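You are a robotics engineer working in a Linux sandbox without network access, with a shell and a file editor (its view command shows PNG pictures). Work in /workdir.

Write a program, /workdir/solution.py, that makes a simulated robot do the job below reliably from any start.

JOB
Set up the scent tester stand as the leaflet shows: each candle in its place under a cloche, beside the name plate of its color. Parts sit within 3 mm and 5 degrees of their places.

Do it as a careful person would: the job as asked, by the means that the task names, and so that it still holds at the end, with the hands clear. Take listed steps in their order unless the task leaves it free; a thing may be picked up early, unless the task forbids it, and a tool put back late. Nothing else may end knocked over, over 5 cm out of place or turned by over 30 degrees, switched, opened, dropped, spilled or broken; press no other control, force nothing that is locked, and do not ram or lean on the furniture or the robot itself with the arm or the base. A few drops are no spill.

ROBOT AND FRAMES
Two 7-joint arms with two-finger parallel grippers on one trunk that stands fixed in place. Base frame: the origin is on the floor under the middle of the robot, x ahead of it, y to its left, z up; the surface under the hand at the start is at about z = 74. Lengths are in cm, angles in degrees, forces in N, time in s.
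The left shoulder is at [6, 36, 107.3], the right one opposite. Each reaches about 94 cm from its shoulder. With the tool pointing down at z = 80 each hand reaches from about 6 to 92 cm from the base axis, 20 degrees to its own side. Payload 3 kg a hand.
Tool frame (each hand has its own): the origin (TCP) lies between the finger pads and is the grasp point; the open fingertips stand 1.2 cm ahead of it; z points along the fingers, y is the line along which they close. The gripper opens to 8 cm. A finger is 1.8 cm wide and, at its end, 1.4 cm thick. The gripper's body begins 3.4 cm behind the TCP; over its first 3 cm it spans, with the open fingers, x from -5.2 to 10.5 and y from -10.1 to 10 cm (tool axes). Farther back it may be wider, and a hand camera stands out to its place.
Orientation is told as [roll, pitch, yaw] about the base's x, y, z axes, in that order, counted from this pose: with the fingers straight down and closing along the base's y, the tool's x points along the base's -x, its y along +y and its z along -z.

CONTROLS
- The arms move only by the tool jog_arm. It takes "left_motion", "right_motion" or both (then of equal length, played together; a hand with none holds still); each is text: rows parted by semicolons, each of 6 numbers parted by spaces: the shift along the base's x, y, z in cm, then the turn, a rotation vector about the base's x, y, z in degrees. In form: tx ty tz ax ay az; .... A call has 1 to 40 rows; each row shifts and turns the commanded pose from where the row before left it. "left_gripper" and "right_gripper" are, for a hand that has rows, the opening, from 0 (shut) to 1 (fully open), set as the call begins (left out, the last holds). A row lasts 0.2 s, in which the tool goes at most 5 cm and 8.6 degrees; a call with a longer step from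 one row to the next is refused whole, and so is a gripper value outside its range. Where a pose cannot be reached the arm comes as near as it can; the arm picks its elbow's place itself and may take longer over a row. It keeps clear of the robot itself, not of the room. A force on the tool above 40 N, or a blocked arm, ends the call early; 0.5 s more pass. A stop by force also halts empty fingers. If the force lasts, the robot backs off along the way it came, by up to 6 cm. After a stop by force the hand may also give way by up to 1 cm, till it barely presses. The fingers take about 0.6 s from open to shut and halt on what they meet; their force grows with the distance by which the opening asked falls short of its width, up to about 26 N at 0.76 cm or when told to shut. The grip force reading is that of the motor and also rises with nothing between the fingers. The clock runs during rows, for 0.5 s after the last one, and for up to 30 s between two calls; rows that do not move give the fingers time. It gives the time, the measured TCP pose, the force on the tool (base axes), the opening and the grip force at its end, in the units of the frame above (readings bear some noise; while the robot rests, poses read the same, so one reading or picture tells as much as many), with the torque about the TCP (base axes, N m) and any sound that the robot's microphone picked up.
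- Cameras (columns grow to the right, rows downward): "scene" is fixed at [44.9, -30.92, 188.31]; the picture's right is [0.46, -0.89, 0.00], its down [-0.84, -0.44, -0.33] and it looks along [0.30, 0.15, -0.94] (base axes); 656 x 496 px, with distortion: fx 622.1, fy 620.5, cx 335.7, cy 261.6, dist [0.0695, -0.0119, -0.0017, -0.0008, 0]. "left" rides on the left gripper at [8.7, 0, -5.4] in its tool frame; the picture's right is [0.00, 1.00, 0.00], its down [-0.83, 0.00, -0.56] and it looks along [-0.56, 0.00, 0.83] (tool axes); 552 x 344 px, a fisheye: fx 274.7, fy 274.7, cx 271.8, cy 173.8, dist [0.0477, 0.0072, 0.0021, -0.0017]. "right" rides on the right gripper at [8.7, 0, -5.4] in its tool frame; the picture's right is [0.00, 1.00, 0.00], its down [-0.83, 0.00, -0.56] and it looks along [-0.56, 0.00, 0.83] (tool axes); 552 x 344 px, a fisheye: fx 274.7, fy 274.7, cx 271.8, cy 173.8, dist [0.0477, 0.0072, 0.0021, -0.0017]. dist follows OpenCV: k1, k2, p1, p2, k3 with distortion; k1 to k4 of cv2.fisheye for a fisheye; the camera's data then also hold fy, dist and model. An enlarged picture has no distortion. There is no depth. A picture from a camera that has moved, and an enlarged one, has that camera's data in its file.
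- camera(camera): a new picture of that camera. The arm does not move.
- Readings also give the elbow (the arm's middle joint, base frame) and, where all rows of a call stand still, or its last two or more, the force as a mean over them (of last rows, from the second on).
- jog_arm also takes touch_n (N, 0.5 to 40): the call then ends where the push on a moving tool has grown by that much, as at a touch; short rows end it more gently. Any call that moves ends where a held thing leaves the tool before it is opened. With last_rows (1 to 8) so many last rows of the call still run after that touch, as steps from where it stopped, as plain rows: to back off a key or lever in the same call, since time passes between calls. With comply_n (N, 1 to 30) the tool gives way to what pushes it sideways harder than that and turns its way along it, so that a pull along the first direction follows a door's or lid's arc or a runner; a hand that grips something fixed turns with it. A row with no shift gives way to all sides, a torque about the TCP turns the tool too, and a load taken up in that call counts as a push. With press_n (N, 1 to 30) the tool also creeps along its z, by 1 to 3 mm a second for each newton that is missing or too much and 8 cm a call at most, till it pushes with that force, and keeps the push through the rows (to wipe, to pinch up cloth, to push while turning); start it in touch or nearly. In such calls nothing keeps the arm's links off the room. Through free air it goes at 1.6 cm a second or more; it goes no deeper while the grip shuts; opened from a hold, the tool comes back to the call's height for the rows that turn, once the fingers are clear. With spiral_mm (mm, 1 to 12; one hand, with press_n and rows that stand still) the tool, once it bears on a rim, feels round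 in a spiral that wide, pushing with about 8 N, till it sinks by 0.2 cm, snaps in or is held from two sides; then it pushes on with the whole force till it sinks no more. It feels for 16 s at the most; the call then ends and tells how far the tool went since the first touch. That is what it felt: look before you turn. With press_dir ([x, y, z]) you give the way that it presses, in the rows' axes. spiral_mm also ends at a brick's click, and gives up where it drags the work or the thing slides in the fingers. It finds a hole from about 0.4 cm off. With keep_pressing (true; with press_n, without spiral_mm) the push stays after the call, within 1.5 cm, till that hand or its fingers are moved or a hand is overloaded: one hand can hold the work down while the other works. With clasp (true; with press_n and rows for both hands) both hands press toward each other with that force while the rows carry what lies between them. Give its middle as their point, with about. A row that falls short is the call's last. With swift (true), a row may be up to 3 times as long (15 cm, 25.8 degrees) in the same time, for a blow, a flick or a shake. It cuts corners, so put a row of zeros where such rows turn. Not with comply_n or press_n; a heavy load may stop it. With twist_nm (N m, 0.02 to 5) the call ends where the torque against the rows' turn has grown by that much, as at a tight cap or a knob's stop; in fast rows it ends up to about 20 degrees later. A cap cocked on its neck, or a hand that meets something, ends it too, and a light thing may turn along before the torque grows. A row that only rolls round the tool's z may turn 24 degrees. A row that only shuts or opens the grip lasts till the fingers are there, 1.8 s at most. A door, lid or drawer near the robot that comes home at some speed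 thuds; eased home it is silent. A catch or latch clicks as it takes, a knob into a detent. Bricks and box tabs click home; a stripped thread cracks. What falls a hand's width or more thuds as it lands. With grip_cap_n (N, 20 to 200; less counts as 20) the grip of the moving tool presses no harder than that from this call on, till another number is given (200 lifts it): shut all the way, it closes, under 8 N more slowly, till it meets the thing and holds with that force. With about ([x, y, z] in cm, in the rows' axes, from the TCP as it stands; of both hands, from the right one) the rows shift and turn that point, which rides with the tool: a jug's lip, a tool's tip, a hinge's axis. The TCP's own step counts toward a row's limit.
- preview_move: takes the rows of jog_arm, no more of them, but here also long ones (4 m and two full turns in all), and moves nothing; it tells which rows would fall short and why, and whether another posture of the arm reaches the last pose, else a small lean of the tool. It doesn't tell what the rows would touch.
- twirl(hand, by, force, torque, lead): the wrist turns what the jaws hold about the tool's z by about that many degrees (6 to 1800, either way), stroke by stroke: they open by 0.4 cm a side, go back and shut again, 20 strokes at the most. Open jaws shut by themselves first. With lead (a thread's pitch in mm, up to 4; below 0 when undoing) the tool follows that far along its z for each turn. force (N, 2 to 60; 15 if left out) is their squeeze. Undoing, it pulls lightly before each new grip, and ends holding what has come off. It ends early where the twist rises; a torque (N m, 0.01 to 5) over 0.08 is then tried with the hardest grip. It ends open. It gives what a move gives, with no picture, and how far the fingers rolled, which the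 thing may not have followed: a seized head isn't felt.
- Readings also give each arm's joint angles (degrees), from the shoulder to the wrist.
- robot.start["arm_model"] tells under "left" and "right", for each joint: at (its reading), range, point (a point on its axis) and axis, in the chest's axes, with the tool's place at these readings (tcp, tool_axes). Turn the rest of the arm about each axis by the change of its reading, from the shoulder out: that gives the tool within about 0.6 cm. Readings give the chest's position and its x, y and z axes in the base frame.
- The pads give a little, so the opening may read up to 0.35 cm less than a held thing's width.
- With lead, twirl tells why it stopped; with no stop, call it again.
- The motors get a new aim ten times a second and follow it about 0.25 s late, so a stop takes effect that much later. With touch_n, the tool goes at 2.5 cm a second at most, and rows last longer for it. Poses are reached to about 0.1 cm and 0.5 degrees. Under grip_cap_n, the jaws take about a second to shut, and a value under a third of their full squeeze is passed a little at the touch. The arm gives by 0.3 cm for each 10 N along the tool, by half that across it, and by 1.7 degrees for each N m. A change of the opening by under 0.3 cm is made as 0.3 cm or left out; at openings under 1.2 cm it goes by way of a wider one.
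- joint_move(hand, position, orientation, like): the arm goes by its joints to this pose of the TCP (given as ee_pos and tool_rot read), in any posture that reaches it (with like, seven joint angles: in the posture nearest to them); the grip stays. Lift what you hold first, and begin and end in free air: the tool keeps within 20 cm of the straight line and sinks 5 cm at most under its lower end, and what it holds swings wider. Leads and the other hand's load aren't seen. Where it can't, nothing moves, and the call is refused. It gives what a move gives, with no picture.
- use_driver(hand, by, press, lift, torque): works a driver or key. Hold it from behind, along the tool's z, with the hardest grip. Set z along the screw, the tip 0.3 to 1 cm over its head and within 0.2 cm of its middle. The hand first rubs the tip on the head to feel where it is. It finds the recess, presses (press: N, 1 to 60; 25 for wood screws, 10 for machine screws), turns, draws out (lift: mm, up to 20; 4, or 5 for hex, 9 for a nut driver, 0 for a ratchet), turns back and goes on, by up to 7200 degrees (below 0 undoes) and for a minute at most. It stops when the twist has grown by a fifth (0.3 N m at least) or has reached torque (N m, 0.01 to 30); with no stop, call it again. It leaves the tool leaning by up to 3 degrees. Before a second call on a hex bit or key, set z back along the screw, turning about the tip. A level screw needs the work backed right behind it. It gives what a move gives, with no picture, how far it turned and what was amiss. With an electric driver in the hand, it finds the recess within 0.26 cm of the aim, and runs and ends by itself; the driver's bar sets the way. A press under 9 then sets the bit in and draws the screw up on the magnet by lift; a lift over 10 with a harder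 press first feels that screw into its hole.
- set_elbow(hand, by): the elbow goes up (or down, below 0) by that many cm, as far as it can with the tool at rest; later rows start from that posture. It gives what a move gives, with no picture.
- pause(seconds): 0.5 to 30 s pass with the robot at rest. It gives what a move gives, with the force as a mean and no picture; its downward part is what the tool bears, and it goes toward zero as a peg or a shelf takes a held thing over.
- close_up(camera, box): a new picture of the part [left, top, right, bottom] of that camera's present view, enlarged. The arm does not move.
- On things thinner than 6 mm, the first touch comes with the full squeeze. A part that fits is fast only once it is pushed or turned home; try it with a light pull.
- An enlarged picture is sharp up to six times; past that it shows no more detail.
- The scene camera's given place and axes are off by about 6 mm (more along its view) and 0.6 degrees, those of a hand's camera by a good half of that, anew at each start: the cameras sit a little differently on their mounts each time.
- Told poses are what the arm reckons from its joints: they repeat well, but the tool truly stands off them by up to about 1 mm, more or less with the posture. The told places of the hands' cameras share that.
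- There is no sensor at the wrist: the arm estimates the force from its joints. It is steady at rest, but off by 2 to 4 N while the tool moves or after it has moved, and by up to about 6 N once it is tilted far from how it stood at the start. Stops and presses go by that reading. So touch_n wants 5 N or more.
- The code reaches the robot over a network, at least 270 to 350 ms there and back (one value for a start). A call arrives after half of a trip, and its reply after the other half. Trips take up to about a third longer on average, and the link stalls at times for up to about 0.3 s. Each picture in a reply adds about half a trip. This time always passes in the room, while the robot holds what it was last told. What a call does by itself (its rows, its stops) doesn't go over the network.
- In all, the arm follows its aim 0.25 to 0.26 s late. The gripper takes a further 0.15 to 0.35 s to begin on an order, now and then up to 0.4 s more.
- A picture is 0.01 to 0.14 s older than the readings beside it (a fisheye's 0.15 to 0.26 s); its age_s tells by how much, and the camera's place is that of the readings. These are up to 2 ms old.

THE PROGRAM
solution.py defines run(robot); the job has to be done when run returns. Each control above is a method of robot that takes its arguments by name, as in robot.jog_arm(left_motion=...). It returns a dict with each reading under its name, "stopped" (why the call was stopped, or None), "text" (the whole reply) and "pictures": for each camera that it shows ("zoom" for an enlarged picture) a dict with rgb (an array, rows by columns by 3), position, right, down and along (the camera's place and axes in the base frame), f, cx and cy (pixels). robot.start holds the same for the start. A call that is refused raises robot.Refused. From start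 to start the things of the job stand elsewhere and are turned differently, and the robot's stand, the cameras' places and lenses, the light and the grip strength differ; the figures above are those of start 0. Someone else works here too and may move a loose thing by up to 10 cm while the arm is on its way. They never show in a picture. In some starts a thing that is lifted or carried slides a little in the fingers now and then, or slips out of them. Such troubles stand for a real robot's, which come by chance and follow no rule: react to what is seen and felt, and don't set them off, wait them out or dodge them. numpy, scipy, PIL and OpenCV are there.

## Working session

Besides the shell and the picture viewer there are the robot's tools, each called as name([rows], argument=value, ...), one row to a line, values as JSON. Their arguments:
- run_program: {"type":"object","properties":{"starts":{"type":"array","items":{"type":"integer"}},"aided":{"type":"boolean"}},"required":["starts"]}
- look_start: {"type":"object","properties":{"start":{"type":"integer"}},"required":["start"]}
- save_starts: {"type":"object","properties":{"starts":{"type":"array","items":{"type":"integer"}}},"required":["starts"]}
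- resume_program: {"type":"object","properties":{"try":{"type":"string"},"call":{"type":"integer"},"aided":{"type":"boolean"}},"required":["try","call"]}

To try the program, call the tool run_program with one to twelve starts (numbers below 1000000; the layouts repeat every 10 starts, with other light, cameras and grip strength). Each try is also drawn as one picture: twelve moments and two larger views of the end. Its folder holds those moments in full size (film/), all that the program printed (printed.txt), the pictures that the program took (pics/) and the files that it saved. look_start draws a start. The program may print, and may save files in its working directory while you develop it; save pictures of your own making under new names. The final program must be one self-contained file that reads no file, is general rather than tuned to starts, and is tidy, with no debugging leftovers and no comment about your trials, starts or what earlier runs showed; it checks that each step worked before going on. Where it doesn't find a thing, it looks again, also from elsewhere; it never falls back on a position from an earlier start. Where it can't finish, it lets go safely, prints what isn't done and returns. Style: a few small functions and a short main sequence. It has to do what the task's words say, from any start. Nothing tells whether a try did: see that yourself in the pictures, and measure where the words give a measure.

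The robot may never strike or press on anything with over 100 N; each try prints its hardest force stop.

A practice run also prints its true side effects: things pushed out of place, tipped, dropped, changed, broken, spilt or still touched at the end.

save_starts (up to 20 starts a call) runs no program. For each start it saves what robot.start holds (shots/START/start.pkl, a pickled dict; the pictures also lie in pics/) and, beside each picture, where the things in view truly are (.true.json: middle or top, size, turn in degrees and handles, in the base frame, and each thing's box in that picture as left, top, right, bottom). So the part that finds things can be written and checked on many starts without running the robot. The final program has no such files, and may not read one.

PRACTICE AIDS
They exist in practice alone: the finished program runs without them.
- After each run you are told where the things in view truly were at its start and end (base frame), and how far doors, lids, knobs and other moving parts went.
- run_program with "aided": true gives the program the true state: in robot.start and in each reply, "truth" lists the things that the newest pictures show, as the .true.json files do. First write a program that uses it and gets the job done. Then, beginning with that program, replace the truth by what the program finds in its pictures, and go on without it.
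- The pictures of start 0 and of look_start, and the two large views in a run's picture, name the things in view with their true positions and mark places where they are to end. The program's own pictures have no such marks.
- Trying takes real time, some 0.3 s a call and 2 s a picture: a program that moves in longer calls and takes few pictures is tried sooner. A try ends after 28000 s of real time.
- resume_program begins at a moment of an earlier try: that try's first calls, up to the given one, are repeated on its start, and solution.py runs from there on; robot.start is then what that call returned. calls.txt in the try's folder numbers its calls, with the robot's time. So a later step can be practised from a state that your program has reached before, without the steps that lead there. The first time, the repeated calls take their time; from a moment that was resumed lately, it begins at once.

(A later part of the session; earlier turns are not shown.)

```bash
cd /workdir; ls; wc -l src/*.py; cat src/a_geo.py src/b_fit.py
```

```text
dv.py
exp.py
mo.py
pics
runs
shots
solution.py
src
start0
t1.py
t2.py
t3.py
t4.py
t5.py
t6.py
tmp
vt.py
  218 src/a_geo.py
  118 src/b_fit.py
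   82 src/c_search.py
  145 src/d_arm.py
  168 src/e_bench.py
   74 src/f_plan.py
  212 src/g_job.py
 1017 total
"""Sets up the scent tester stand with two arms and their hand cameras. Lengths in cm, angles in degrees."""
from collections import namedtuple
from functools import lru_cache
from itertools import islice, product

import cv2
import numpy as np
from scipy.spatial.transform import Rotation

# ---------------------------------------------------------------- poses

HANDS = ("left", "right")
UP = np.array([0.0, 0.0, 1.0])
DOWN = np.diag([-1.0, 1.0, -1.0])  # the tool's axes with its fingers straight down


def rot(axes, angles):
    return Rotation.from_euler(axes, angles, degrees=True).as_matrix()


def pose(place=(0, 0, 0), axes=np.eye(3)):
    T = np.eye(4)
    T[:3, :3], T[:3, 3] = axes, place
    return T


def flat(x, y, z, yaw=0.0):
    return pose((x, y, z), rot("z", yaw))


def twist(step):
    """The pose for a shift and a rotation vector."""
    return pose(step[:3], Rotation.from_rotvec(step[3:], degrees=True).as_matrix())


def shifted(T, by):
    return pose(T[:3, 3] + by, T[:3, :3])


def between(A, B):
    """Shift and rotation vector, in base axes, that take pose A to pose B."""
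    return np.r_[B[:3, 3] - A[:3, 3], Rotation.from_matrix(B[:3, :3] @ A[:3, :3].T).as_rotvec(degrees=True)]


def moved(T, step):
    return pose(T[:3, 3] + step[:3], twist(step)[:3, :3] @ T[:3, :3])


def apply(T, points):
    return np.asarray(points) @ T[:3, :3].T + T[:3, 3]


def yaw_of(T):
    return np.degrees(np.arctan2(T[1, 0], T[0, 0]))


def norm(v):
    return np.linalg.norm(v, axis=-1)


def unit(v):
    return v / (norm(v)[..., None] + 1e-12)


inv = np.linalg.inv

# ---------------------------------------------------------------- the kit
# A part's origin is the middle of its foot; seen from the stand's front, x runs right, y back and z up.
# A solid is a row: middle, half sizes, 1 if it is an upright cylinder.


def block(x, y, z):
    lo, hi = np.transpose([x, y, z])
    return np.r_[(lo + hi) / 2, (hi - lo) / 2, 0]


def drum(radius, z):
    return np.r_[0, 0, np.mean(z), radius, radius, (z[1] - z[0]) / 2, 1]


def loop(points):
    return list(zip(points, np.roll(points, -1, axis=0)))


def oblong(x, y, z, dx, dy):
    return np.array([(x + a * dx / 2, y + b * dy / 2, z) for a, b in ((-1, -1), (1, -1), (1, 1), (-1, 1))])


def ring(x, y, z, radius, n=20):
    a = np.arange(n) * 2 * np.pi / n
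    radius *= 1 + (np.pi / n) ** 2 / 3
    return np.c_[x + radius * np.cos(a), y + radius * np.sin(a), np.full(n, z)]


def prism(outline, by):
    outline = np.array(outline, float)
    return loop(outline) + loop(outline + by) + list(zip(outline, outline + by))


def lathe(profile):
    """Points and normals of the surface that a profile of (radius, height) sweeps about z."""
    (r, z), (dr, dz) = ((profile[1:] + profile[:-1]) / 2).T, unit(np.diff(profile, axis=0)).T
    out = unit(ring(0, 0, 0, 1, 72))[:, None]
    return [(a[:, None] * out + b[:, None] * UP).reshape(-1, 3) for a, b in ((r, z), (dz, -dr))]


def arc(z, radius, rise, first, last):
    a = np.radians(np.linspace(first, last, 28))
    return np.c_[radius * np.cos(a), z + rise * np.sin(a)]


class Shape:
    """Solids, which hide things and are kept clear of, and edges and round faces, which are fitted to pictures."""

    def __init__(self, solids, lines=(), profile=(), piece=1.2, faint=0.05):
        self.solids, self.faint = np.array(solids), faint
        self.skin = lathe(np.reshape(profile, (-1, 2)))
        self.pieces = []
        for a, b in lines:
            cuts = np.linspace(a, b, int(np.ceil(norm(b - a) / piece)) + 1)
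            self.pieces += zip(cuts[:-1], cuts[1:])
        self.pieces = np.reshape(self.pieces, (-1, 2, 3))


def slab(dx, dy, dz, marks=(), piece=1.2):
    lines = prism(oblong(0, 0, 0, dx, dy), (0, 0, dz)) + [line for mark in marks for line in loop(mark)]
    return Shape([block((-dx / 2, dx / 2), (-dy / 2, dy / 2), (0, dz))], lines, piece=piece)


def pot(radius, height, rings):
    lines = [line for r, z in [(radius, 0), (radius, height), *rings] for line in loop(ring(0, 0, z, r))]
    return Shape([drum(radius, (0, height))], lines, np.linspace((radius, 0), (radius, height), 8))


GROOVE = np.array([12.0, 2.2, 0.6])  # where the right side's foot stands in the base
WELL = np.array([0.0, -8.6, 1.0])  # where the cup stands in the base
STEPS = ((0, -5.0, 4.0), (0, 1.72, 8.8))  # where the tiers lie on a side
NOTCH = (0, 6.6, 14.7)  # where the header's foot is on a side
SLOT = np.array([2.8, 0, 0.4])  # where the right plate stands in a tier
DISH = np.array([8.3, 0, 0.8])  # where the right candle stands in a tier

SIDE_OUTLINE = [(-8, 0), (-8, 4), (-6.07, 4), (-6.07, 5.4), (-3.95, 5.4), (-3.95, 4), (-1.44, 4), (-1.44, 8.8),
                (0.67, 8.8), (0.67, 10.2), (2.78, 10.2), (2.78, 8.8), (5.1, 8.8), (5.1, 18), (6.2, 18),
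                (6.2, 16.3), (7, 16.3), (7, 18), (8, 18), (8, 0)]
SHAPES = {
    "base": slab(28, 22.4, 1.6, [oblong(x, GROOVE[1], 1.6, 1, 16.1) for x in (-12, 12)]
                 + [ring(0, WELL[1], 1.6, 1.9)], piece=2.0),
    "side": Shape([block((-0.45, 0.45), y, (0, z)) for y, z in (
        ((-8, 8), 4), ((-6.07, -3.95), 5.4), ((-1.44, 8), 8.8), ((0.67, 2.78), 10.2), ((5.1, 8), 16.3),
        ((5.1, 6.2), 18), ((7, 8), 18))], prism([(-0.45, y, z) for y, z in SIDE_OUTLINE], (0.9, 0, 0))),
    "tier": slab(27, 5.8, 1.2, [mark for s in (-1, 1) for mark in (
        oblong(12 * s, 0, 1.2, 1, 2.3), oblong(SLOT[0] * s, 0, 1.2, 4.5, 0.44), ring(DISH[0] * s, 0, 1.2, 2, 16))]),
    "header": slab(27, 0.6, 4.6),
    "plate": slab(4.4, 0.3, 4, piece=0.7),
    "candle": pot(1.9, 2.4, [(1.83, 2.4), (1.9, 0.72), (1.9, 1.92)]),
    "cup": pot(1.8, 3, [(1.53, 3)]),
    "cloche": Shape([drum(2.45, (0, 3.8)), drum(2, (3.8, 4.4)), drum(1.3, (4.4, 4.85)), drum(0.77, (4.85, 6.55))],
                    loop(ring(0, 0, 0, 2.43, 24)),
                    np.r_[np.linspace((2.43, 0), (2.43, 2.7), 9), arc(2.95, 2.43, 1.9, 0, 80),
                          arc(5.8, 0.77, 0.77, -55, 90)], faint=0.03),
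    "side rack": slab(10, 18, 1.4),
    "plate rack": slab(12.6, 7.6, 1.2),
    "header rack": slab(28.4, 3.2, 1.6),
    "table": Shape([block((-99, 99), (-99, 99), (-9, 0))]),
}


class Part:
    def __init__(self, kind, T=None, colour=None, shape=None):
        self.kind, self.T, self.colour = kind, T, colour
        self.shape = shape or SHAPES[kind]
        self.name = f"{colour} {kind}" if colour else kind
        self.round = kind in ("candle", "cloche", "cup")

    def points(self, T=None):
        return apply(self.T if T is None else T, np.r_[self.shape.pieces[:, 0], self.shape.skin[0][::41]])


class Solids:
    """The solids of some parts, as they stand."""

    def __init__(self, parts):
        rows = [(apply(p.T, s[:3]), p.T[:3, :3], s[3:6], s[6], p.kind != "cloche")
                for p in parts for s in p.shape.solids]
        self.middle, self.axes, self.half, self.round, self.opaque = (np.array(column) for column in zip(*rows))

    def local(self, points):
        return (np.reshape(points, (1, -1, 3)) - self.middle[:, None]) @ self.axes

    def distances(self, points):
        """Signed distance from each solid to each point."""
        p = self.local(points)
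        q = np.abs(p) - self.half[:, None]
        drums = self.round > 0
        q[drums, :, 0] = np.hypot(p[drums, :, 0], p[drums, :, 1]) - self.half[drums, :1]
        q[drums, :, 1] = -99
        return norm(np.maximum(q, 0)) + np.minimum(q.max(-1), 0)

    def distance(self, points):
        return self.distances(points).min(0)

    def room(self, balls):
        """The room between each solid and some balls."""
        return (self.distances(balls[:, :3]) - balls[:, 3]).min(1)

    def hide(self, eye, points, shrink=0.03):
        """Which points lie behind a solid, seen from the eye."""
        start = self.local(eye)
        ray = self.local(points) - start + 1e-9
        half = self.half[:, None] - shrink
        a, b = (-half - start) / ray, (half - start) / ray
        enter, leave = np.minimum(a, b).max(-1), np.maximum(a, b).min(-1)
        square, lead = (ray[..., :2] ** 2).sum(-1), -(ray * start)[..., :2].sum(-1)
        root = np.sqrt(np.maximum(lead ** 2 - square * ((start[..., :2] ** 2).sum(-1) - half[..., 0] ** 2), 0))
        drums = self.round[:, None] > 0
        enter = np.where(drums, np.maximum(enter, (lead - root) / square), enter)
        leave = np.where(drums, np.minimum(leave, (lead + root) / square), leave)
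        return ((0 < enter) & (enter < leave) & (enter < 1))[self.opaque].any(0)


# ---------------------------------------------------------------- fitting the kit's edges to pictures


class View:
    """A picture, the pose T of its camera, and the hands that may hide things in it."""

    def __init__(self, hand, picture, mount=np.eye(4), screens=()):
        self.hand, self.lens, self.screens = hand, picture, list(screens)
        self.told = pose(picture["position"], np.transpose([picture[k] for k in ("right", "down", "along")]))
        self.T = self.told @ mount
        self.image = cv2.GaussianBlur(picture["rgb"].astype(np.float32), (0, 0), 0.8)

    def project(self, points):
        lens, p = self.lens, apply(inv(self.T), points)
        if lens.get("model") == "fisheye":
            r = norm(p[..., :2]) + 1e-9
            t = np.arctan2(r, p[..., 2])
            scale = t * np.polyval([*lens["dist"][::-1], 1], np.minimum(t * t, 1.7)) / r
        else:
            scale = 1 / np.maximum(p[..., 2], 1e-3)
        return p[..., :2] * scale[..., None] * [lens["f"], lens.get("fy", lens["f"])] + [lens["cx"], lens["cy"]]

    def holds(self, pixels, margin=3):
        return ((pixels > margin) & (pixels < np.array(self.image.shape[1::-1]) - 1 - margin)).all(-1)

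    def sample(self, pixels, image=None):
        image = self.image if image is None else image
        rows = np.clip(pixels, -9, 9999).astype(np.float32).reshape(len(pixels), -1, 2)
        values = cv2.remap(image, rows, None, cv2.INTER_LINEAR, borderMode=cv2.BORDER_REPLICATE)
        return values.reshape(pixels.shape[:-1] + image.shape[2:])


def outline(part, eye):
    """Short pieces of a part's edges, and of its round faces where they turn away from the eye."""
    points, normals = part.shape.skin
    rays = unit(points - apply(inv(part.T), eye))
    grazing = np.flatnonzero(np.abs((rays * normals).sum(-1)) < 0.06)
    grazing = grazing[np.unique(np.round(points[grazing] / 0.5), axis=0, return_index=True)[1]]
    along = 0.2 * np.cross(normals[grazing], rays[grazing])
    return apply(part.T, np.r_[part.shape.pieces, np.stack([points[grazing] - along, points[grazing] + along], 1)])


def find_edges(view, part, solids, reach):
    """For each piece in sight: its middle, the direction across it, and the offsets and strengths of edges near it."""
    pieces = outline(part, view.T[:3, 3])
    ends = view.project(pieces)
    shown = view.holds(ends).all(-1) & (norm(ends[:, 1] - ends[:, 0]) > 1.5)
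    shown[shown] = ~solids.hide(view.T[:3, 3], pieces[shown].mean(1))
    if not shown.any():
        return np.zeros((0, 3)), np.zeros((0, 3)), np.zeros((0, PEAKS)), np.zeros((0, PEAKS))
    pieces, middle = pieces[shown], pieces[shown].mean(1)
    line = view.project(np.linspace(pieces[:, 0], pieces[:, 1], 9, axis=1)[:, 1:-1])
    normal = unit(line[:, -1] - line[:, 0]) @ [[0, 1], [-1, 0]]
    slope = ((view.project(middle[:, None] + 0.01 * np.eye(3)) - view.project(middle)[:, None]) * normal[:, None]).sum(-1)
    scale = 100 * norm(slope)[:, None]
    width = int(reach * np.median(scale)) + PEAKS
    steps = np.arange(-width, width + 1.0)
    profile = view.sample(line[:, :, None] + steps[:, None] * normal[:, None, None]).mean(1)
    change = norm((profile[:, 2:] - profile[:, :-2]) / (profile[:, 2:] + profile[:, :-2] + 30))
    before, here, after = change[:, :-2], change[:, 1:-1], change[:, 2:]
    offset = (steps[2:-2] + (after - before) / (2 * np.maximum(2 * here - before - after, 1e-9))) / scale
    strength = (here > before) * (here >= after) * here ** 2 / (here ** 2 + part.shape.faint ** 2)
    best = np.argsort(-strength / (1 + (offset / reach) ** 2), axis=1)[:, :PEAKS]
    sharp = BLUR / (0.7 * BLUR + 0.35 / scale)
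    return middle, sharp * unit(slope), sharp * np.take_along_axis(offset, best, 1), np.take_along_axis(strength, best, 1)


def best_step(J, offset, strength, so_far, reach, starts):
    """The step that brings most pieces onto edges, by narrowing robust least squares from several starts."""
    steps = np.random.default_rng(0).normal(size=(starts, J.shape[1])) * np.linspace(0, 1.5, starts)[:, None]
    for width in np.geomspace(max(reach / 5, BLUR), BLUR, 10):
        miss = offset - (steps @ J.T)[..., None]
        belief = strength * np.exp(-0.5 * np.minimum(miss / width, 9) ** 2)
        support = belief.sum(-1)
        weight = belief / (support[..., None] + 0.3) / width ** 2
        A = (J.T * weight.sum(-1)[:, None]) @ J + np.eye(J.shape[1])
        steps = np.linalg.solve(A, ((weight * offset).sum(-1) @ J - so_far)[..., None])[..., 0]
    best = np.argmax(np.log(support + 0.3).sum(-1) - 0.5 * norm(steps + so_far) ** 2)
    return steps[best], np.minimum(support[best], 1)


def fit(freedoms, parts, views, others=(), reach=1.0):
    """Moves parts and cameras till the parts' edges lie on those in the views. Gives the share that does, by part.

    A freedom is (things, spread) for things that each move alike in their own axes, or (things, spread, pivot)
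    for things that move as one. The spread says how far each shift and turn may be expected to go.
    """
    so_far = np.zeros(6 * len(freedoms))
    for reach, starts in ((reach, 100), (min(reach, 0.4), 1), (0.2, 1)):
        rows, owners = [], []
        for view in views:
            solids = Solids([*parts, *others, *view.screens])
            for part in parts:
                middle, across, offset, strength = find_edges(view, part, solids, reach)
                J = np.zeros((len(middle), len(freedoms), 6))
                for k, (things, spread, *pivot) in enumerate(freedoms):
                    for thing in {part, view} & set(things):
                        T = pivot[0] if pivot else thing.T
                        turn = np.radians(np.cross(middle - T[:3, 3], across))
                        J[:, k] = np.c_[across @ T[:3, :3], turn @ T[:3, :3]] * spread * (1 if thing is part else -1)
                rows.append((J.reshape(len(J), len(so_far)), offset, strength))
                owners += [part] * len(J)
        if not owners:
            return dict.fromkeys(parts, 0.0)
        step, support = best_step(*map(np.concatenate, zip(*rows)), so_far, reach, starts)
        so_far += step
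        for (things, spread, *pivot), u in zip(freedoms, step.reshape(-1, 6)):
            for thing in things:
                T = pivot[0] if pivot else thing.T
                thing.T = T @ twist(u * spread) @ inv(T) @ thing.T
    owned = {part: support[[owner is part for owner in owners]] for part in parts}
    return {part: values.sum() / (len(values) + 4) for part, values in owned.items()}


PEAKS = 6  # edges kept for each piece
BLUR = 0.05  # how far off an edge a piece may lie and still count
```

```bash
cd /workdir; cat src/c_search.py src/d_arm.py
```

```text
# ---------------------------------------------------------------- searching the table

CELL = 0.4
GRID = np.stack(np.meshgrid(np.arange(53, 98, CELL), np.arange(-85, 65, CELL), [0.0], indexing="ij"), -1)[:, :, 0]
TINTS = {  # log of red to green, of blue to green and of green, each against the table's grey
    "base": (0.3, -0.25, -0.6), "tier": (0.2, -0.35, 0.42), "side": (0.28, -0.42, -0.35), "header": (-0.07, -0.1, -0.95),
    "purple": (0.28, 0.42, -0.1), "green": (-0.3, -0.54, 0.15), "yellow": (0.18, -0.95, 0.4), "pink": (0.43, 0.04, 0.1)}
FOOT = {"side": 0.5, "header": 0.6, "plate": 0.6}  # how high these stand in their racks
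LEVELS = {"base": [1.5], "tier": [1.1], "candle": [2.3], "side": [3, 7, 12, 16], "header": [2, 4], "plate": [0.8, 3.7]}


def in_sight(view, points):
    pixels = view.project(points)
    return pixels, view.holds(pixels) & ~Solids(view.screens).hide(view.T[:3, 3], points).reshape(points.shape[:-1])


def likeness(view, tint, table):
    """For each pixel, how near its colour is to a tint."""
    logs = np.log(view.image + 4)
    pixels, shown = in_sight(view, GRID[::3, ::3] + table * UP)
    samples = view.sample(pixels, logs)[shown]
    grey = samples[np.argsort(np.abs(samples[:, 0] - samples[:, 2]))[:len(samples) // 2]]
    miss = (logs - np.median(grey, 0)) @ [[1, 0, 0], [-1, -1, 1], [0, 1, 0]] - tint
    return np.exp(-0.5 * norm(miss / [0.1, 0.07 + 0.2 * abs(tint[1]), 0.4]) ** 2).astype(np.float32)


def colour_scores(part, views, table, yaws):
    """For each yaw and place, how well the part's colour fills its body and stays out of its surroundings."""
    images = [likeness(view, TINTS[part.colour or part.kind], table) for view in views]
    steps = np.arange(-45, 46) * CELL
    patch = np.stack(np.meshgrid(steps, steps, [0.0], indexing="ij"), -1)[:, :, 0]
    scores = np.zeros((len(yaws), *GRID.shape[:2]))
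    for level in LEVELS[part.kind]:
        sights = [in_sight(view, GRID + (table + FOOT.get(part.kind, 0) + level) * UP) for view in views]
        votes = sum(view.sample(pixels, image) * shown for view, image, (pixels, shown) in zip(views, images, sights))
        votes = votes / (sum(shown for _, shown in sights) + 0.3)
        for score, yaw in zip(scores, yaws):
            upright = Solids([Part(part.kind, flat(0, 0, -level, yaw))])
            upright.half[:, 2] += 3 * (len(LEVELS[part.kind]) == 1)
            away = upright.distance(patch).reshape(patch.shape[:2])
            inside, around = away < 0.2, (away > 0.5) & (away < 1.7)
            score += cv2.filter2D(votes, -1, inside / inside.sum() - around / around.sum(), borderType=0)
    return scores / len(LEVELS[part.kind])


def edge_scores(part, views, table):
    """For each place, how well the pictures' edges run along the outline of a round part that stands there."""
    scores, counts = np.zeros((2, *GRID.shape[:2]))
    for view in views:
        dy, dx = np.gradient(np.log(view.image + 15), axis=(0, 1))
        xx, xy, yy = (cv2.GaussianBlur(a.sum(-1), (0, 0), 0.8) for a in (dx * dx, dx * dy, dy * dy))
        grain = np.dstack([yy - xx, -2 * xy]) / (xx + yy + part.shape.faint ** 2)[..., None]
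        shown = in_sight(view, GRID + (table + 3) * UP)[1]
        for i, j in product(*(range(0, size, 20) for size in scores.shape)):
            tile = np.s_[i:i + 20, j:j + 20]
            if shown[tile].any():
                middle = GRID[tile].mean((0, 1))
                pieces = outline(Part(part.kind, pose(middle + table * UP)), view.T[:3, 3])
                run = np.diff(view.project(pieces), axis=1)[:, 0]
                angle, weight = 2 * np.arctan2(run[:, 1], run[:, 0]), shown[tile] * norm(run).sum()
                found = view.sample(view.project(GRID[tile][:, :, None] - middle + pieces.mean(1)), grain)
                scores[tile] += weight * (found * np.c_[np.cos(angle), np.sin(angle)]).sum(-1).mean(-1)
                counts[tile] += weight
    return (scores / (counts + 30))[None]


def search(part, views, table, others=(), near=None):
    """Poses that the part may have, likeliest first, with their scores; only clear of others and near a point."""
    yaws = {"base": range(-180, 180, 4), "tier": range(-90, 90, 3), "side": range(-180, 180, 10),
            "header": range(-150, -29, 5), "plate": range(-150, -29, 15)}.get(part.kind, [-90])
    scores = colour_scores(part, views, table, yaws) if part.kind in LEVELS else edge_scores(part, views, table)
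    best, yaw = scores.max(0), np.take(yaws, scores.argmax(0))
    if near is not None:
        best[norm((GRID - near)[..., :2]) > 14] = -1
    if others:
        best[Solids(others).distance(GRID + (table + 1) * UP).reshape(best.shape) < 1.5] = -1
    while best.max() > 0:
        spot = np.unravel_index(best.argmax(), best.shape)
        yield flat(*GRID[spot][:2], table + FOOT.get(part.kind, 0), yaw[spot]), best[spot]
        best[norm(GRID - GRID[spot]) < 3] = -1


# ---------------------------------------------------------------- the arms

SHOULDER = {"left": np.array([6, 36, 107.3]), "right": np.array([6, -36, 107.3])}
UPPER_ARM, FOREARM, SPAN = 32.66, 39.28, 71.6
CAMERA = np.array([8.7, 0, -5.4])  # in the tool's axes
GAZE = np.array([-0.42, 0, 0.907])  # the middle of the camera's view that the fingers leave free


def aimed(place, yaw=0.0, pitch=0.0):
    """A tool pose that points down, or by the pitch away from its camera's side."""
    return pose(place, rot("yz", (-pitch, yaw)) @ DOWN)


def bearing(T):
    """A tool pose as place, lean and yaw, in which it can be blended with another without winding up the wrist."""
    x, y, z, w = Rotation.from_matrix(T[:3, :3] @ DOWN).as_quat(canonical=True)
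    yaw = 2 * np.degrees(np.arctan2(z, w))
    return np.r_[T[:3, 3], Rotation.from_matrix(rot("z", -yaw) @ T[:3, :3] @ DOWN).as_rotvec(degrees=True)[:2], yaw]


def blend(A, B, shares):
    a, b = bearing(A), bearing(B)
    return [pose(c[:3], rot("z", c[5]) @ twist([0, 0, 0, *c[3:5], 0])[:3, :3] @ DOWN)
            for c in a + np.outer(shares, b - a)]


def joints(hand, T):
    """Elbow, wrist centre and the direction from it to the tool's axis, for a raised elbow."""
    z = T[:3, 2]
    forearm = unit(T[:3, 3] - 20.7 * z - SHOULDER[hand])
    for _ in range(3):
        out = unit(forearm - (forearm @ z) * z)
        wrist = T[:3, 3] - 20.7 * z - 8.8 * out
        length, line = norm(wrist - SHOULDER[hand]), unit(wrist - SHOULDER[hand])
        along = min((length ** 2 + UPPER_ARM ** 2 - FOREARM ** 2) / (2 * length), UPPER_ARM)
        elbow = SHOULDER[hand] + along * line + np.sqrt(UPPER_ARM ** 2 - along ** 2) * unit(UP - line[2] * line)
        forearm = unit(wrist - elbow)
    return elbow, wrist, out


def wrist_turn(hand, T):
    ahead = joints(hand, T)[1] - SHOULDER[hand]
    return abs(bearing(T)[5] - np.degrees(np.arctan2(ahead[1], ahead[0])))


def reaches(hand, T, spare=0.3):
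    elbow, wrist, out = joints(hand, T)
    forearm = unit(wrist - elbow)
    return (28 < norm(wrist - SHOULDER[hand]) < SPAN - spare and wrist[0] > 30 and forearm @ T[:3, 2] < 0.95
            and T[:3, 2] @ unit(UP - forearm[2] * forearm) < -0.15 and wrist_turn(hand, T) < 145)


def drawn_in(hand, T):
    """The pose, brought nearer to the shoulder if it is out of reach."""
    for _ in range(4):
        line = joints(hand, T)[1] - SHOULDER[hand]
        T = shifted(T, -max(norm(line) - SPAN, 0) * unit(line * [1, 1, 0]))
    return T


@lru_cache(None)
def gripper(gap):
    """The hand's shape for an opening, and balls (x, y, z, radius) that fill it."""
    fingers = [block((-0.9, 0.9), sorted(side * (gap / 2 + np.array(y))), z) for side in (-1, 1) for y, z in (
        ((0, 1.45), (-0.7, 1.2)), ((1, 2.1), (-1.6, -0.7)), ((1.2, 2.7), (-3.4, -1.6)))]
    body = [block((-2.3, 2.3), (-10.2, 10.2), (-10.5, -3.4)), block((-5.3, -2.3), (-1.9, 1.9), (-8, -4.1)),
            block((7, 11.3), (-1.5, 1.5), (-8.2, -4.5)), block((2.3, 7), (-1, 1), (-9.5, -7))]
    balls = [(*box[:3] + spot, r) for boxes, r in ((fingers, 0.3), (body, 0.9)) for box in boxes for spot in product(
        *(np.linspace(r - half, half - r, int(np.ceil((half - r) / r)) + 1) for half in box[3:6]))]
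    balls += [(0, 0, z, 4.7) for z in (-13, -17, -21)] + [(0, 7, -13, 2.8), (0, -8, -10, 2.2)]
    return Shape(fingers + body + [drum(4.7, (-26, -10.5))]), np.array(balls)


def arm_balls(hand, T, gap):
    """Balls that fill the hand and the arm."""
    elbow, wrist, out = joints(hand, T)
    fork, back = np.cross(T[:3, 2], out), unit(elbow - wrist)
    links = [wrist + a * back + b * fork for a in (0, 6, 12, 18) for b in (0, 7.8)] + [wrist + 4.4 * out]
    links += [*np.linspace(wrist + 22 * back, elbow, 4), *np.linspace(elbow, SHOULDER[hand], 5)]
    balls = gripper(round(gap, 1))[1]
    return np.r_[np.c_[apply(T, balls[:, :3]), balls[:, 3]], np.c_[links, np.full(len(links), 5.4)]]


def apart(balls, others):
    return (norm(balls[:, None, :3] - others[:, :3]) - balls[:, 3:] - others[:, 3]).min()


class Arms:
    def __init__(self, robot):
        self.robot, self.readings = robot, robot.start
        self.mount = {hand: np.eye(4) for hand in HANDS}  # from a camera's told pose to its true one
        self.lens = {hand: View(hand, robot.start["pictures"][hand]) for hand in HANDS}
        self.seat = {hand: inv(self.tool(hand)) @ self.lens[hand].told for hand in HANDS}

    def tool(self, hand):
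        return pose(self.readings[f"{hand}_ee_pos"], rot("xyz", self.readings[f"{hand}_tool_rot"]) @ DOWN)

    def gap(self, hand):
        return self.readings[f"{hand}_finger_gap"]

    def balls(self, hand):
        return arm_balls(hand, self.tool(hand), self.gap(hand))

    def part(self, hand, T=None):
        return Part("hand", self.tool(hand) if T is None else T, shape=gripper(round(max(self.gap(hand), 0), 1))[0])

    def follow(self, hand, poses, gap=None, **options):
        """Takes the tool through the poses, one a row. Tells whether it got to the last without a stop."""
        if gap is not None:
            options[f"{hand}_gripper"] = float(np.clip(gap / 8, 0, 1))
        poses = [self.tool(hand), *poses]
        rows = [" ".join(f"{v:.4f}" for v in between(A, B)) for A, B in zip(poses, poses[1:])]
        for k in range(0, len(rows), 40):
            self.readings = self.robot.jog_arm(**{f"{hand}_motion": ";".join(rows[k:k + 40])}, **options)
            if self.readings["stopped"]:
                return False
        miss = between(self.tool(hand), poses[-1])
        return norm(miss[:3]) < 0.6 and norm(miss[3:]) < 3

    def glide(self, hand, *stops, pace=3.0, **options):
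        """Goes straight from stop to stop, easing in and out, by at most pace cm a row."""
        poses = [self.tool(hand)]
        for stop in stops:
            way = bearing(stop) - bearing(poses[-1])
            rows = int(1.6 * max(norm(way[:3]) / pace, (norm(way[3:5]) + abs(way[5])) / min(8, 4 * pace))) + 1
            poses += blend(poses[-1], stop, np.sin(np.linspace(0, np.pi / 2, rows + 1)[1:]) ** 2)
        return self.follow(hand, [drawn_in(hand, T) for T in poses[1:]], **options)

    def set_gap(self, hand, gap, **options):
        self.follow(hand, [self.tool(hand)] * 7, gap, **options)
        return self.gap(hand)

    def look(self, hand, at=None):
        """A picture from a hand, enlarged round some points if they are given."""
        screens = [self.part(each) for each in HANDS]
        if at is None:
            return View(hand, self.robot.camera(camera=hand)["pictures"][hand], self.mount[hand], screens)
        lens = self.lens[hand]
        lens.T = self.tool(hand) @ self.seat[hand] @ self.mount[hand]
        pixels, size = lens.project(at), np.array(lens.image.shape[1::-1])
        low, high = np.clip(pixels.min(0) - 20, 0, size - 60), np.clip(pixels.max(0) + 20, 60, size)
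        reply = self.robot.close_up(camera=hand, box=[int(v) for v in (*low, *high)])
        return View(hand, reply["pictures"]["zoom"], self.mount[hand], screens)
```

```bash
cd /workdir; cat src/e_bench.py src/f_plan.py
```

```text
# ---------------------------------------------------------------- knowing what stands where

HOME = {"left": aimed((48, 50, 108)), "right": aimed((48, -60, 108))}
STATIONS = {"left": (44, 24, 4, -15), "right": (-14, -33, -52, -71)}
OTHER = {"left": "right", "right": "left"}
COLOURS = ("green", "purple", "pink", "yellow")

# How far a pose may be off: shifts along and turns about its own axes.
LOOSE = np.array([0.5, 0.5, 0.03, 0.1, 0.1, 3])
RACKED = np.array([0.4, 0.4, 0.05, 1, 1, 3])
HELD = np.array([0.4, 0.1, 0.4, 1.2, 4, 1])
STAND = np.array([0.15, 0.15, 0.08, 0, 0, 0.3])
PLAY = np.array([0.03, 0.03, 0.02, 0.15, 0.15, 0.1])
MOUNT = np.array([0.3, 0.3, 0.4, 0.4, 0.4, 0.4])
SLOP = np.array([0.06, 0.06, 0.06, 0.06, 0.06, 0.06])
SEEN = 0.35  # a part is there if this share of its edges is


class Trouble(Exception):
    pass


def viewing(target, yaw, pitch, distance):
    """The tool pose whose camera looks at a point."""
    T = aimed(target, yaw, pitch)
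    return shifted(T, -T[:3, :3] @ (distance * GAZE + CAMERA))


class Bench(Arms):
    def __init__(self, robot):
        super().__init__(robot)
        self.table = 74.0
        self.parts = []  # all that has been found
        self.stand = []  # the base and the parts in place on it

    def around(self, *without):
        return [Part("table", pose(self.table * UP))] + [part for part in self.parts if part not in without]

    def way(self, hand, T, load=None):
        """Stops on the way to a pose: up, across above everything, and down."""
        here = self.tool(hand)
        points = gripper(8.0)[1][:, :3] if load is None else apply(inv(here), load.points())
        ends = [shifted(P, max(self.table + 22.5 - min(apply(P, points)[:, 2].min(), P[2, 3] - 2), 0) * UP)
                for P in (here, T)]
        return [*ends, T]

    def travel(self, hand, T, load=None, **options):
        if not self.glide(hand, *self.way(hand, T, load), pace=4.5 if load is None else 2.5, **options):
            raise Trouble(f"the {hand} hand was held up on its way")

    def go_home(self, hand):
        if norm(between(self.tool(hand), HOME[hand])) > 2:
            self.travel(hand, HOME[hand])

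    def visit(self, hand, T, **options):
        self.go_home(OTHER[hand])
        self.travel(hand, drawn_in(hand, T), **options)
        return self.look(hand)

    def overview(self, near=None):
        """Pictures from a row of places over the table, or from those near a point."""
        return [self.visit(hand, aimed((58, y, 106)), gap=8) for hand in HANDS for y in STATIONS[hand]
                if near is None or abs(y - near[1]) < 30]

    def circle(self, hand, target):
        """Pictures of a point from several sides."""
        turn = 1 if hand == "right" else -1
        return [self.visit(hand, viewing(target, yaw * turn, pitch, 32), gap=8)
                for yaw, pitch in ((-25, -15), (25, -25), (80, -10), (30, 18))]

    def refit(self, part, views, reach=1.2):
        """Fits a part that stands by itself, and gives the share of its edges that is seen."""
        cameras = [view.T for view in views]
        freedoms = [([part], RACKED if part.kind in FOOT else LOOSE)] + [([view], SLOP) for view in views]
        share = fit(freedoms, [part], views, self.around(part), reach)[part]
        for view, T in zip(views, cameras):
            view.T = T
        return share

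    def find(self, part, views, near=None):
        """Searches the views for a part, and takes the likeliest pose if its edges are there."""
        others, best = [p for p in self.parts if p is not part and "rack" not in p.kind], (0, part.T)
        for T, score in islice(search(part, views, self.table, others, near), 6 if part.kind == "side" else 2):
            for turn in (0, 180) if part.kind == "base" else (0,):
                part.T = T @ flat(0, 0, 0, turn)
                share = self.refit(part, sorted(views, key=lambda view: norm(view.T[:3, 3] - T[:3, 3]))[:6])
                if share > SEEN and score > 0.15 and share * score > best[0]:
                    best = (share * score, part.T)
        part.T = best[1]
        return best[0] > 0

    def find_again(self, part):
        """Looks for a part round its last place, then from other sides, then all over the table."""
        near = part.T[:3, 3] * [1, 1, 0] + self.table * UP
        views = self.overview(near)
        if not self.find(part, views, near):
            views += self.circle("left" if near[1] > 0 else "right", near)
            if not self.find(part, views, near) and not self.find(part, views + self.overview()):
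                raise Trouble(f"the {part.name} is not to be seen")

    def add(self, part, views):
        """Finds a part for the first time; if need be with more pictures, which are added to the views."""
        for hand, y in (("right", -45), ("left", 20), ("right", -15), (None, None)):
            if self.find(part, views):
                self.parts.append(part)
                return part
            if hand:
                views += self.circle(hand, np.array([72, y, self.table + 4]))
        raise Trouble(f"no {part.name} is to be seen")

    def calibrate(self, base, views):
        """Learns from pictures of the base how the cameras sit on the hands, and how high the table is."""
        for hand in HANDS[::-1]:
            views += self.circle(hand, base.T[:3, 3])
        mine = [[view for view in views if view.hand == hand] for hand in HANDS]
        fit([([base], np.array([0.5, 0.5, 0.2, 0, 0, 1]))] + [(group, MOUNT) for group in mine], [base], views, reach=1.5)
        self.mount = {hand: inv(group[0].told) @ group[0].T for hand, group in zip(HANDS, mine)}
        self.table = base.T[2, 3]

    def survey(self):
        """Finds the whole kit, and the racks that hold some of it."""
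        views = self.overview()
        self.stand = [self.add(Part("base"), views)]
        self.calibrate(self.stand[0], views)
        for kind, colour in [("tier", None)] * 2 + list(product(["candle"], COLOURS)):
            self.add(Part(kind, colour=colour), views)
        for kind, colours in (("header", [None]), ("side", [None] * 2), ("plate", COLOURS)):
            racked = [self.add(Part(kind, colour=colour), views).T for colour in colours]
            self.parts.append(Part(f"{kind} rack", flat(*np.mean(racked, 0)[:2, 3], self.table, yaw_of(sum(racked)))))
        for kind in ["cup"] + ["cloche"] * 4:
            self.add(Part(kind), views)

    def kit(self, kind, colour=None):
        return [part for part in self.parts if (part.kind, part.colour) == (kind, colour) and part not in self.stand]

    def viewpoint(self, hand, part, tools):
        """Where a hand sees most of a part, from another side than the other hand, which is to take these poses."""
        worker = np.concatenate([arm_balls(OTHER[hand], T, 8) for T in tools])
        worker = worker[worker[:, 3] > 0.5][::2]
        points, solids = part.points(), Solids(self.around())
        screens = Solids(self.around(part) + [self.part(OTHER[hand], tools[0])])
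        target, options = points.mean(0), []
        for yaw, pitch, distance in product(range(-120, 121, 20), (10, 25, 40), (25, 33)):
            T = viewing(target, yaw, pitch, distance)
            if reaches(hand, T):
                eye = apply(T, CAMERA)
                across = norm(np.cross(unit(eye - target), unit(apply(tools[0], CAMERA) - target)))
                options.append((np.mean(~screens.hide(eye, points)) * (0.6 + across) - distance / 80, T))
        for _, T in sorted(options, key=lambda option: -option[0]):
            stops = self.way(hand, T)
            passed = [arm_balls(hand, P, 8) for P in [T, *blend(*stops[:2], (1, 0.75, 0.5, 0.25))]]
            if all(solids.room(balls).min() > 2.5 and apart(balls[::2], worker) > 3 for balls in passed):
                return T
        raise Trouble(f"the {hand} hand has no view of the {part.name}")

    def measure(self, part, hand, supports=(), spread=HELD):
        """Fits a part at a hand, and with the other hand's help the parts of the stand that are to bear it."""
        views, tool = [self.look(hand)], self.tool(hand)
        freedoms = [([part], spread, tool)]
        if supports:
            near = part.points()
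            views.append(self.look(OTHER[hand], np.concatenate([near + step for step in np.r_[np.eye(3), -np.eye(3)] * 4])))
            freedoms += [(self.stand, STAND, self.stand[0].T)] + [([view], SLOP) for view in views]
            freedoms += [([support], PLAY) for support in supports if support.kind != "base"]
        fitted = [part, *supports]
        return fit(freedoms, fitted, views, self.around(*fitted), 1.5)


# ---------------------------------------------------------------- choosing grips and places

# A hold: the tool's yaw on the part, the width between the pads, their x and y, and the height of the fingertips.
Hold = namedtuple("Hold", "yaw width x y tips cost drop", defaults=(0, 0))
HOLDS = {
    "side": [Hold(90, 0.9, 0, 1.7, 7.3)],
    "tier": [Hold(0, 5.8, x, 0, 0.2, abs(x) / 5) for x in (0, -2, 2, -4, 4)],
    "header": [Hold(yaw, 0.6, 0, 0, tips, cost) for yaw in (0, 180) for tips, cost in ((2.4, 0), (3.2, 1))],
    "plate": [Hold(yaw, 0.3, 0, 0, 2.5) for yaw in (0, 180)] + [Hold(90, 4.4, 0, 0, 2.4), Hold(90, 4.4, 0, 0, 3.45, 3, 0.7)],
    "candle": [Hold(0, 3.8, 0, 0, 0.8)],
    "cloche": [Hold(0, 1.54, 0, 0, 5.05)],
    "cup": [Hold(0, 3.6, 0, 0, 1.2)],
}
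Plan = namedtuple("Plan", "cost hand hold gap grip start end")  # start and end are turns of the part, in its own axes


def turns(part):
    """The turns that leave a part looking the same."""
    return [flat(0, 0, 0, yaw) for yaw in range(0, 360, 15 if part.round else 180 if part.kind == "tier" else 360)]


def tilts():
    """A header beyond reach is pinched askew, and rights itself between the pads as it leaves its rack."""
    return [pose(3.45 * UP) @ pose(axes=rot("x", angle)) @ pose(-3.45 * UP) for angle in range(20, 35, 2)]


def backed(T, distance):
    return T @ pose(-distance * UP)


def strain(hand, T, gap, solids):
    """What it costs to bring a hand to a pose along its fingers and to leave upward; inf if it can't be done."""
    if not reaches(hand, T, 0.1):
        return np.inf
    room = np.inf
    for P in [T, *(backed(T, d) for d in (2, 6, 12)), shifted(T, 4 * UP), shifted(T, 10 * UP), shifted(backed(T, 12), 6 * UP)]:
        room = np.minimum(room, solids.room(arm_balls(hand, drawn_in(hand, P), gap)))
        if room.min() < 0.04:
            return np.inf
    return (np.maximum(1.2 - room, 0) ** 2).sum() + wrist_turn(hand, T) / 300 + (not reaches(hand, T, 0.7))


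def plan_move(bench, part, start, end, without=()):
    """The easiest way to take a part from one pose to another, or None."""
    racked = part.kind == "header" and start[0, 3] > 88
    others, best = bench.around(part, *without), None
    for hand, hold, pitch in product(HANDS, HOLDS[part.kind], (0, 10, -10, 18, -18, 25, -25, 30, 35)):
        height = hold.tips + 1.2 * np.cos(np.radians(pitch)) + 0.9 * abs(np.sin(np.radians(pitch)))
        grip, gap = aimed((hold.x, hold.y, height), hold.yaw, pitch), max(hold.width + 0.8, 3 if racked else 2)
        cost, chosen = hold.cost + abs(pitch) / 50, []
        for T, options in ((shifted(end, hold.drop * UP), turns(part)), (start, tilts() if racked else turns(part))):
            if best and cost > best.cost or cost == np.inf:
                break
            solids = Solids(others + [Part(part.kind, T)])
            costs = [strain(hand, T @ turn @ grip, gap, solids) + 10 * (1 - turn[2, 2]) for turn in options]
            cost, chosen = cost + min(costs), [options[np.argmin(costs)]] + chosen
        if cost < (best.cost if best else np.inf):
            best = Plan(cost, hand, hold, gap, grip, *chosen)
    return best


def free_places(bench, part, keep_off=()):
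    """Poses on the table with room all round for a part, the nearest first."""
    middle, solids = bench.stand[0].T[1, 3], Solids([*bench.around(part)[1:], *keep_off])
    places = []
    for x, y, yaw in product(range(59, 80, 3), np.arange(-58, 56, 2) + middle, (0,) if part.round else (0, 180, -90)):
        T = flat(x, y, bench.table, yaw)
        points = part.points(T)[::3]
        room = solids.distance(points).min()
        if room > 2 and points[:, 0].min() > 56 and np.abs(points[:, 1] - middle).max() < 62:
            places.append((norm(T[:2, 3] - part.T[:2, 3]) - 10 * min(room, 6), T))
    return [T for _, T in sorted(places, key=lambda place: place[0])]
```

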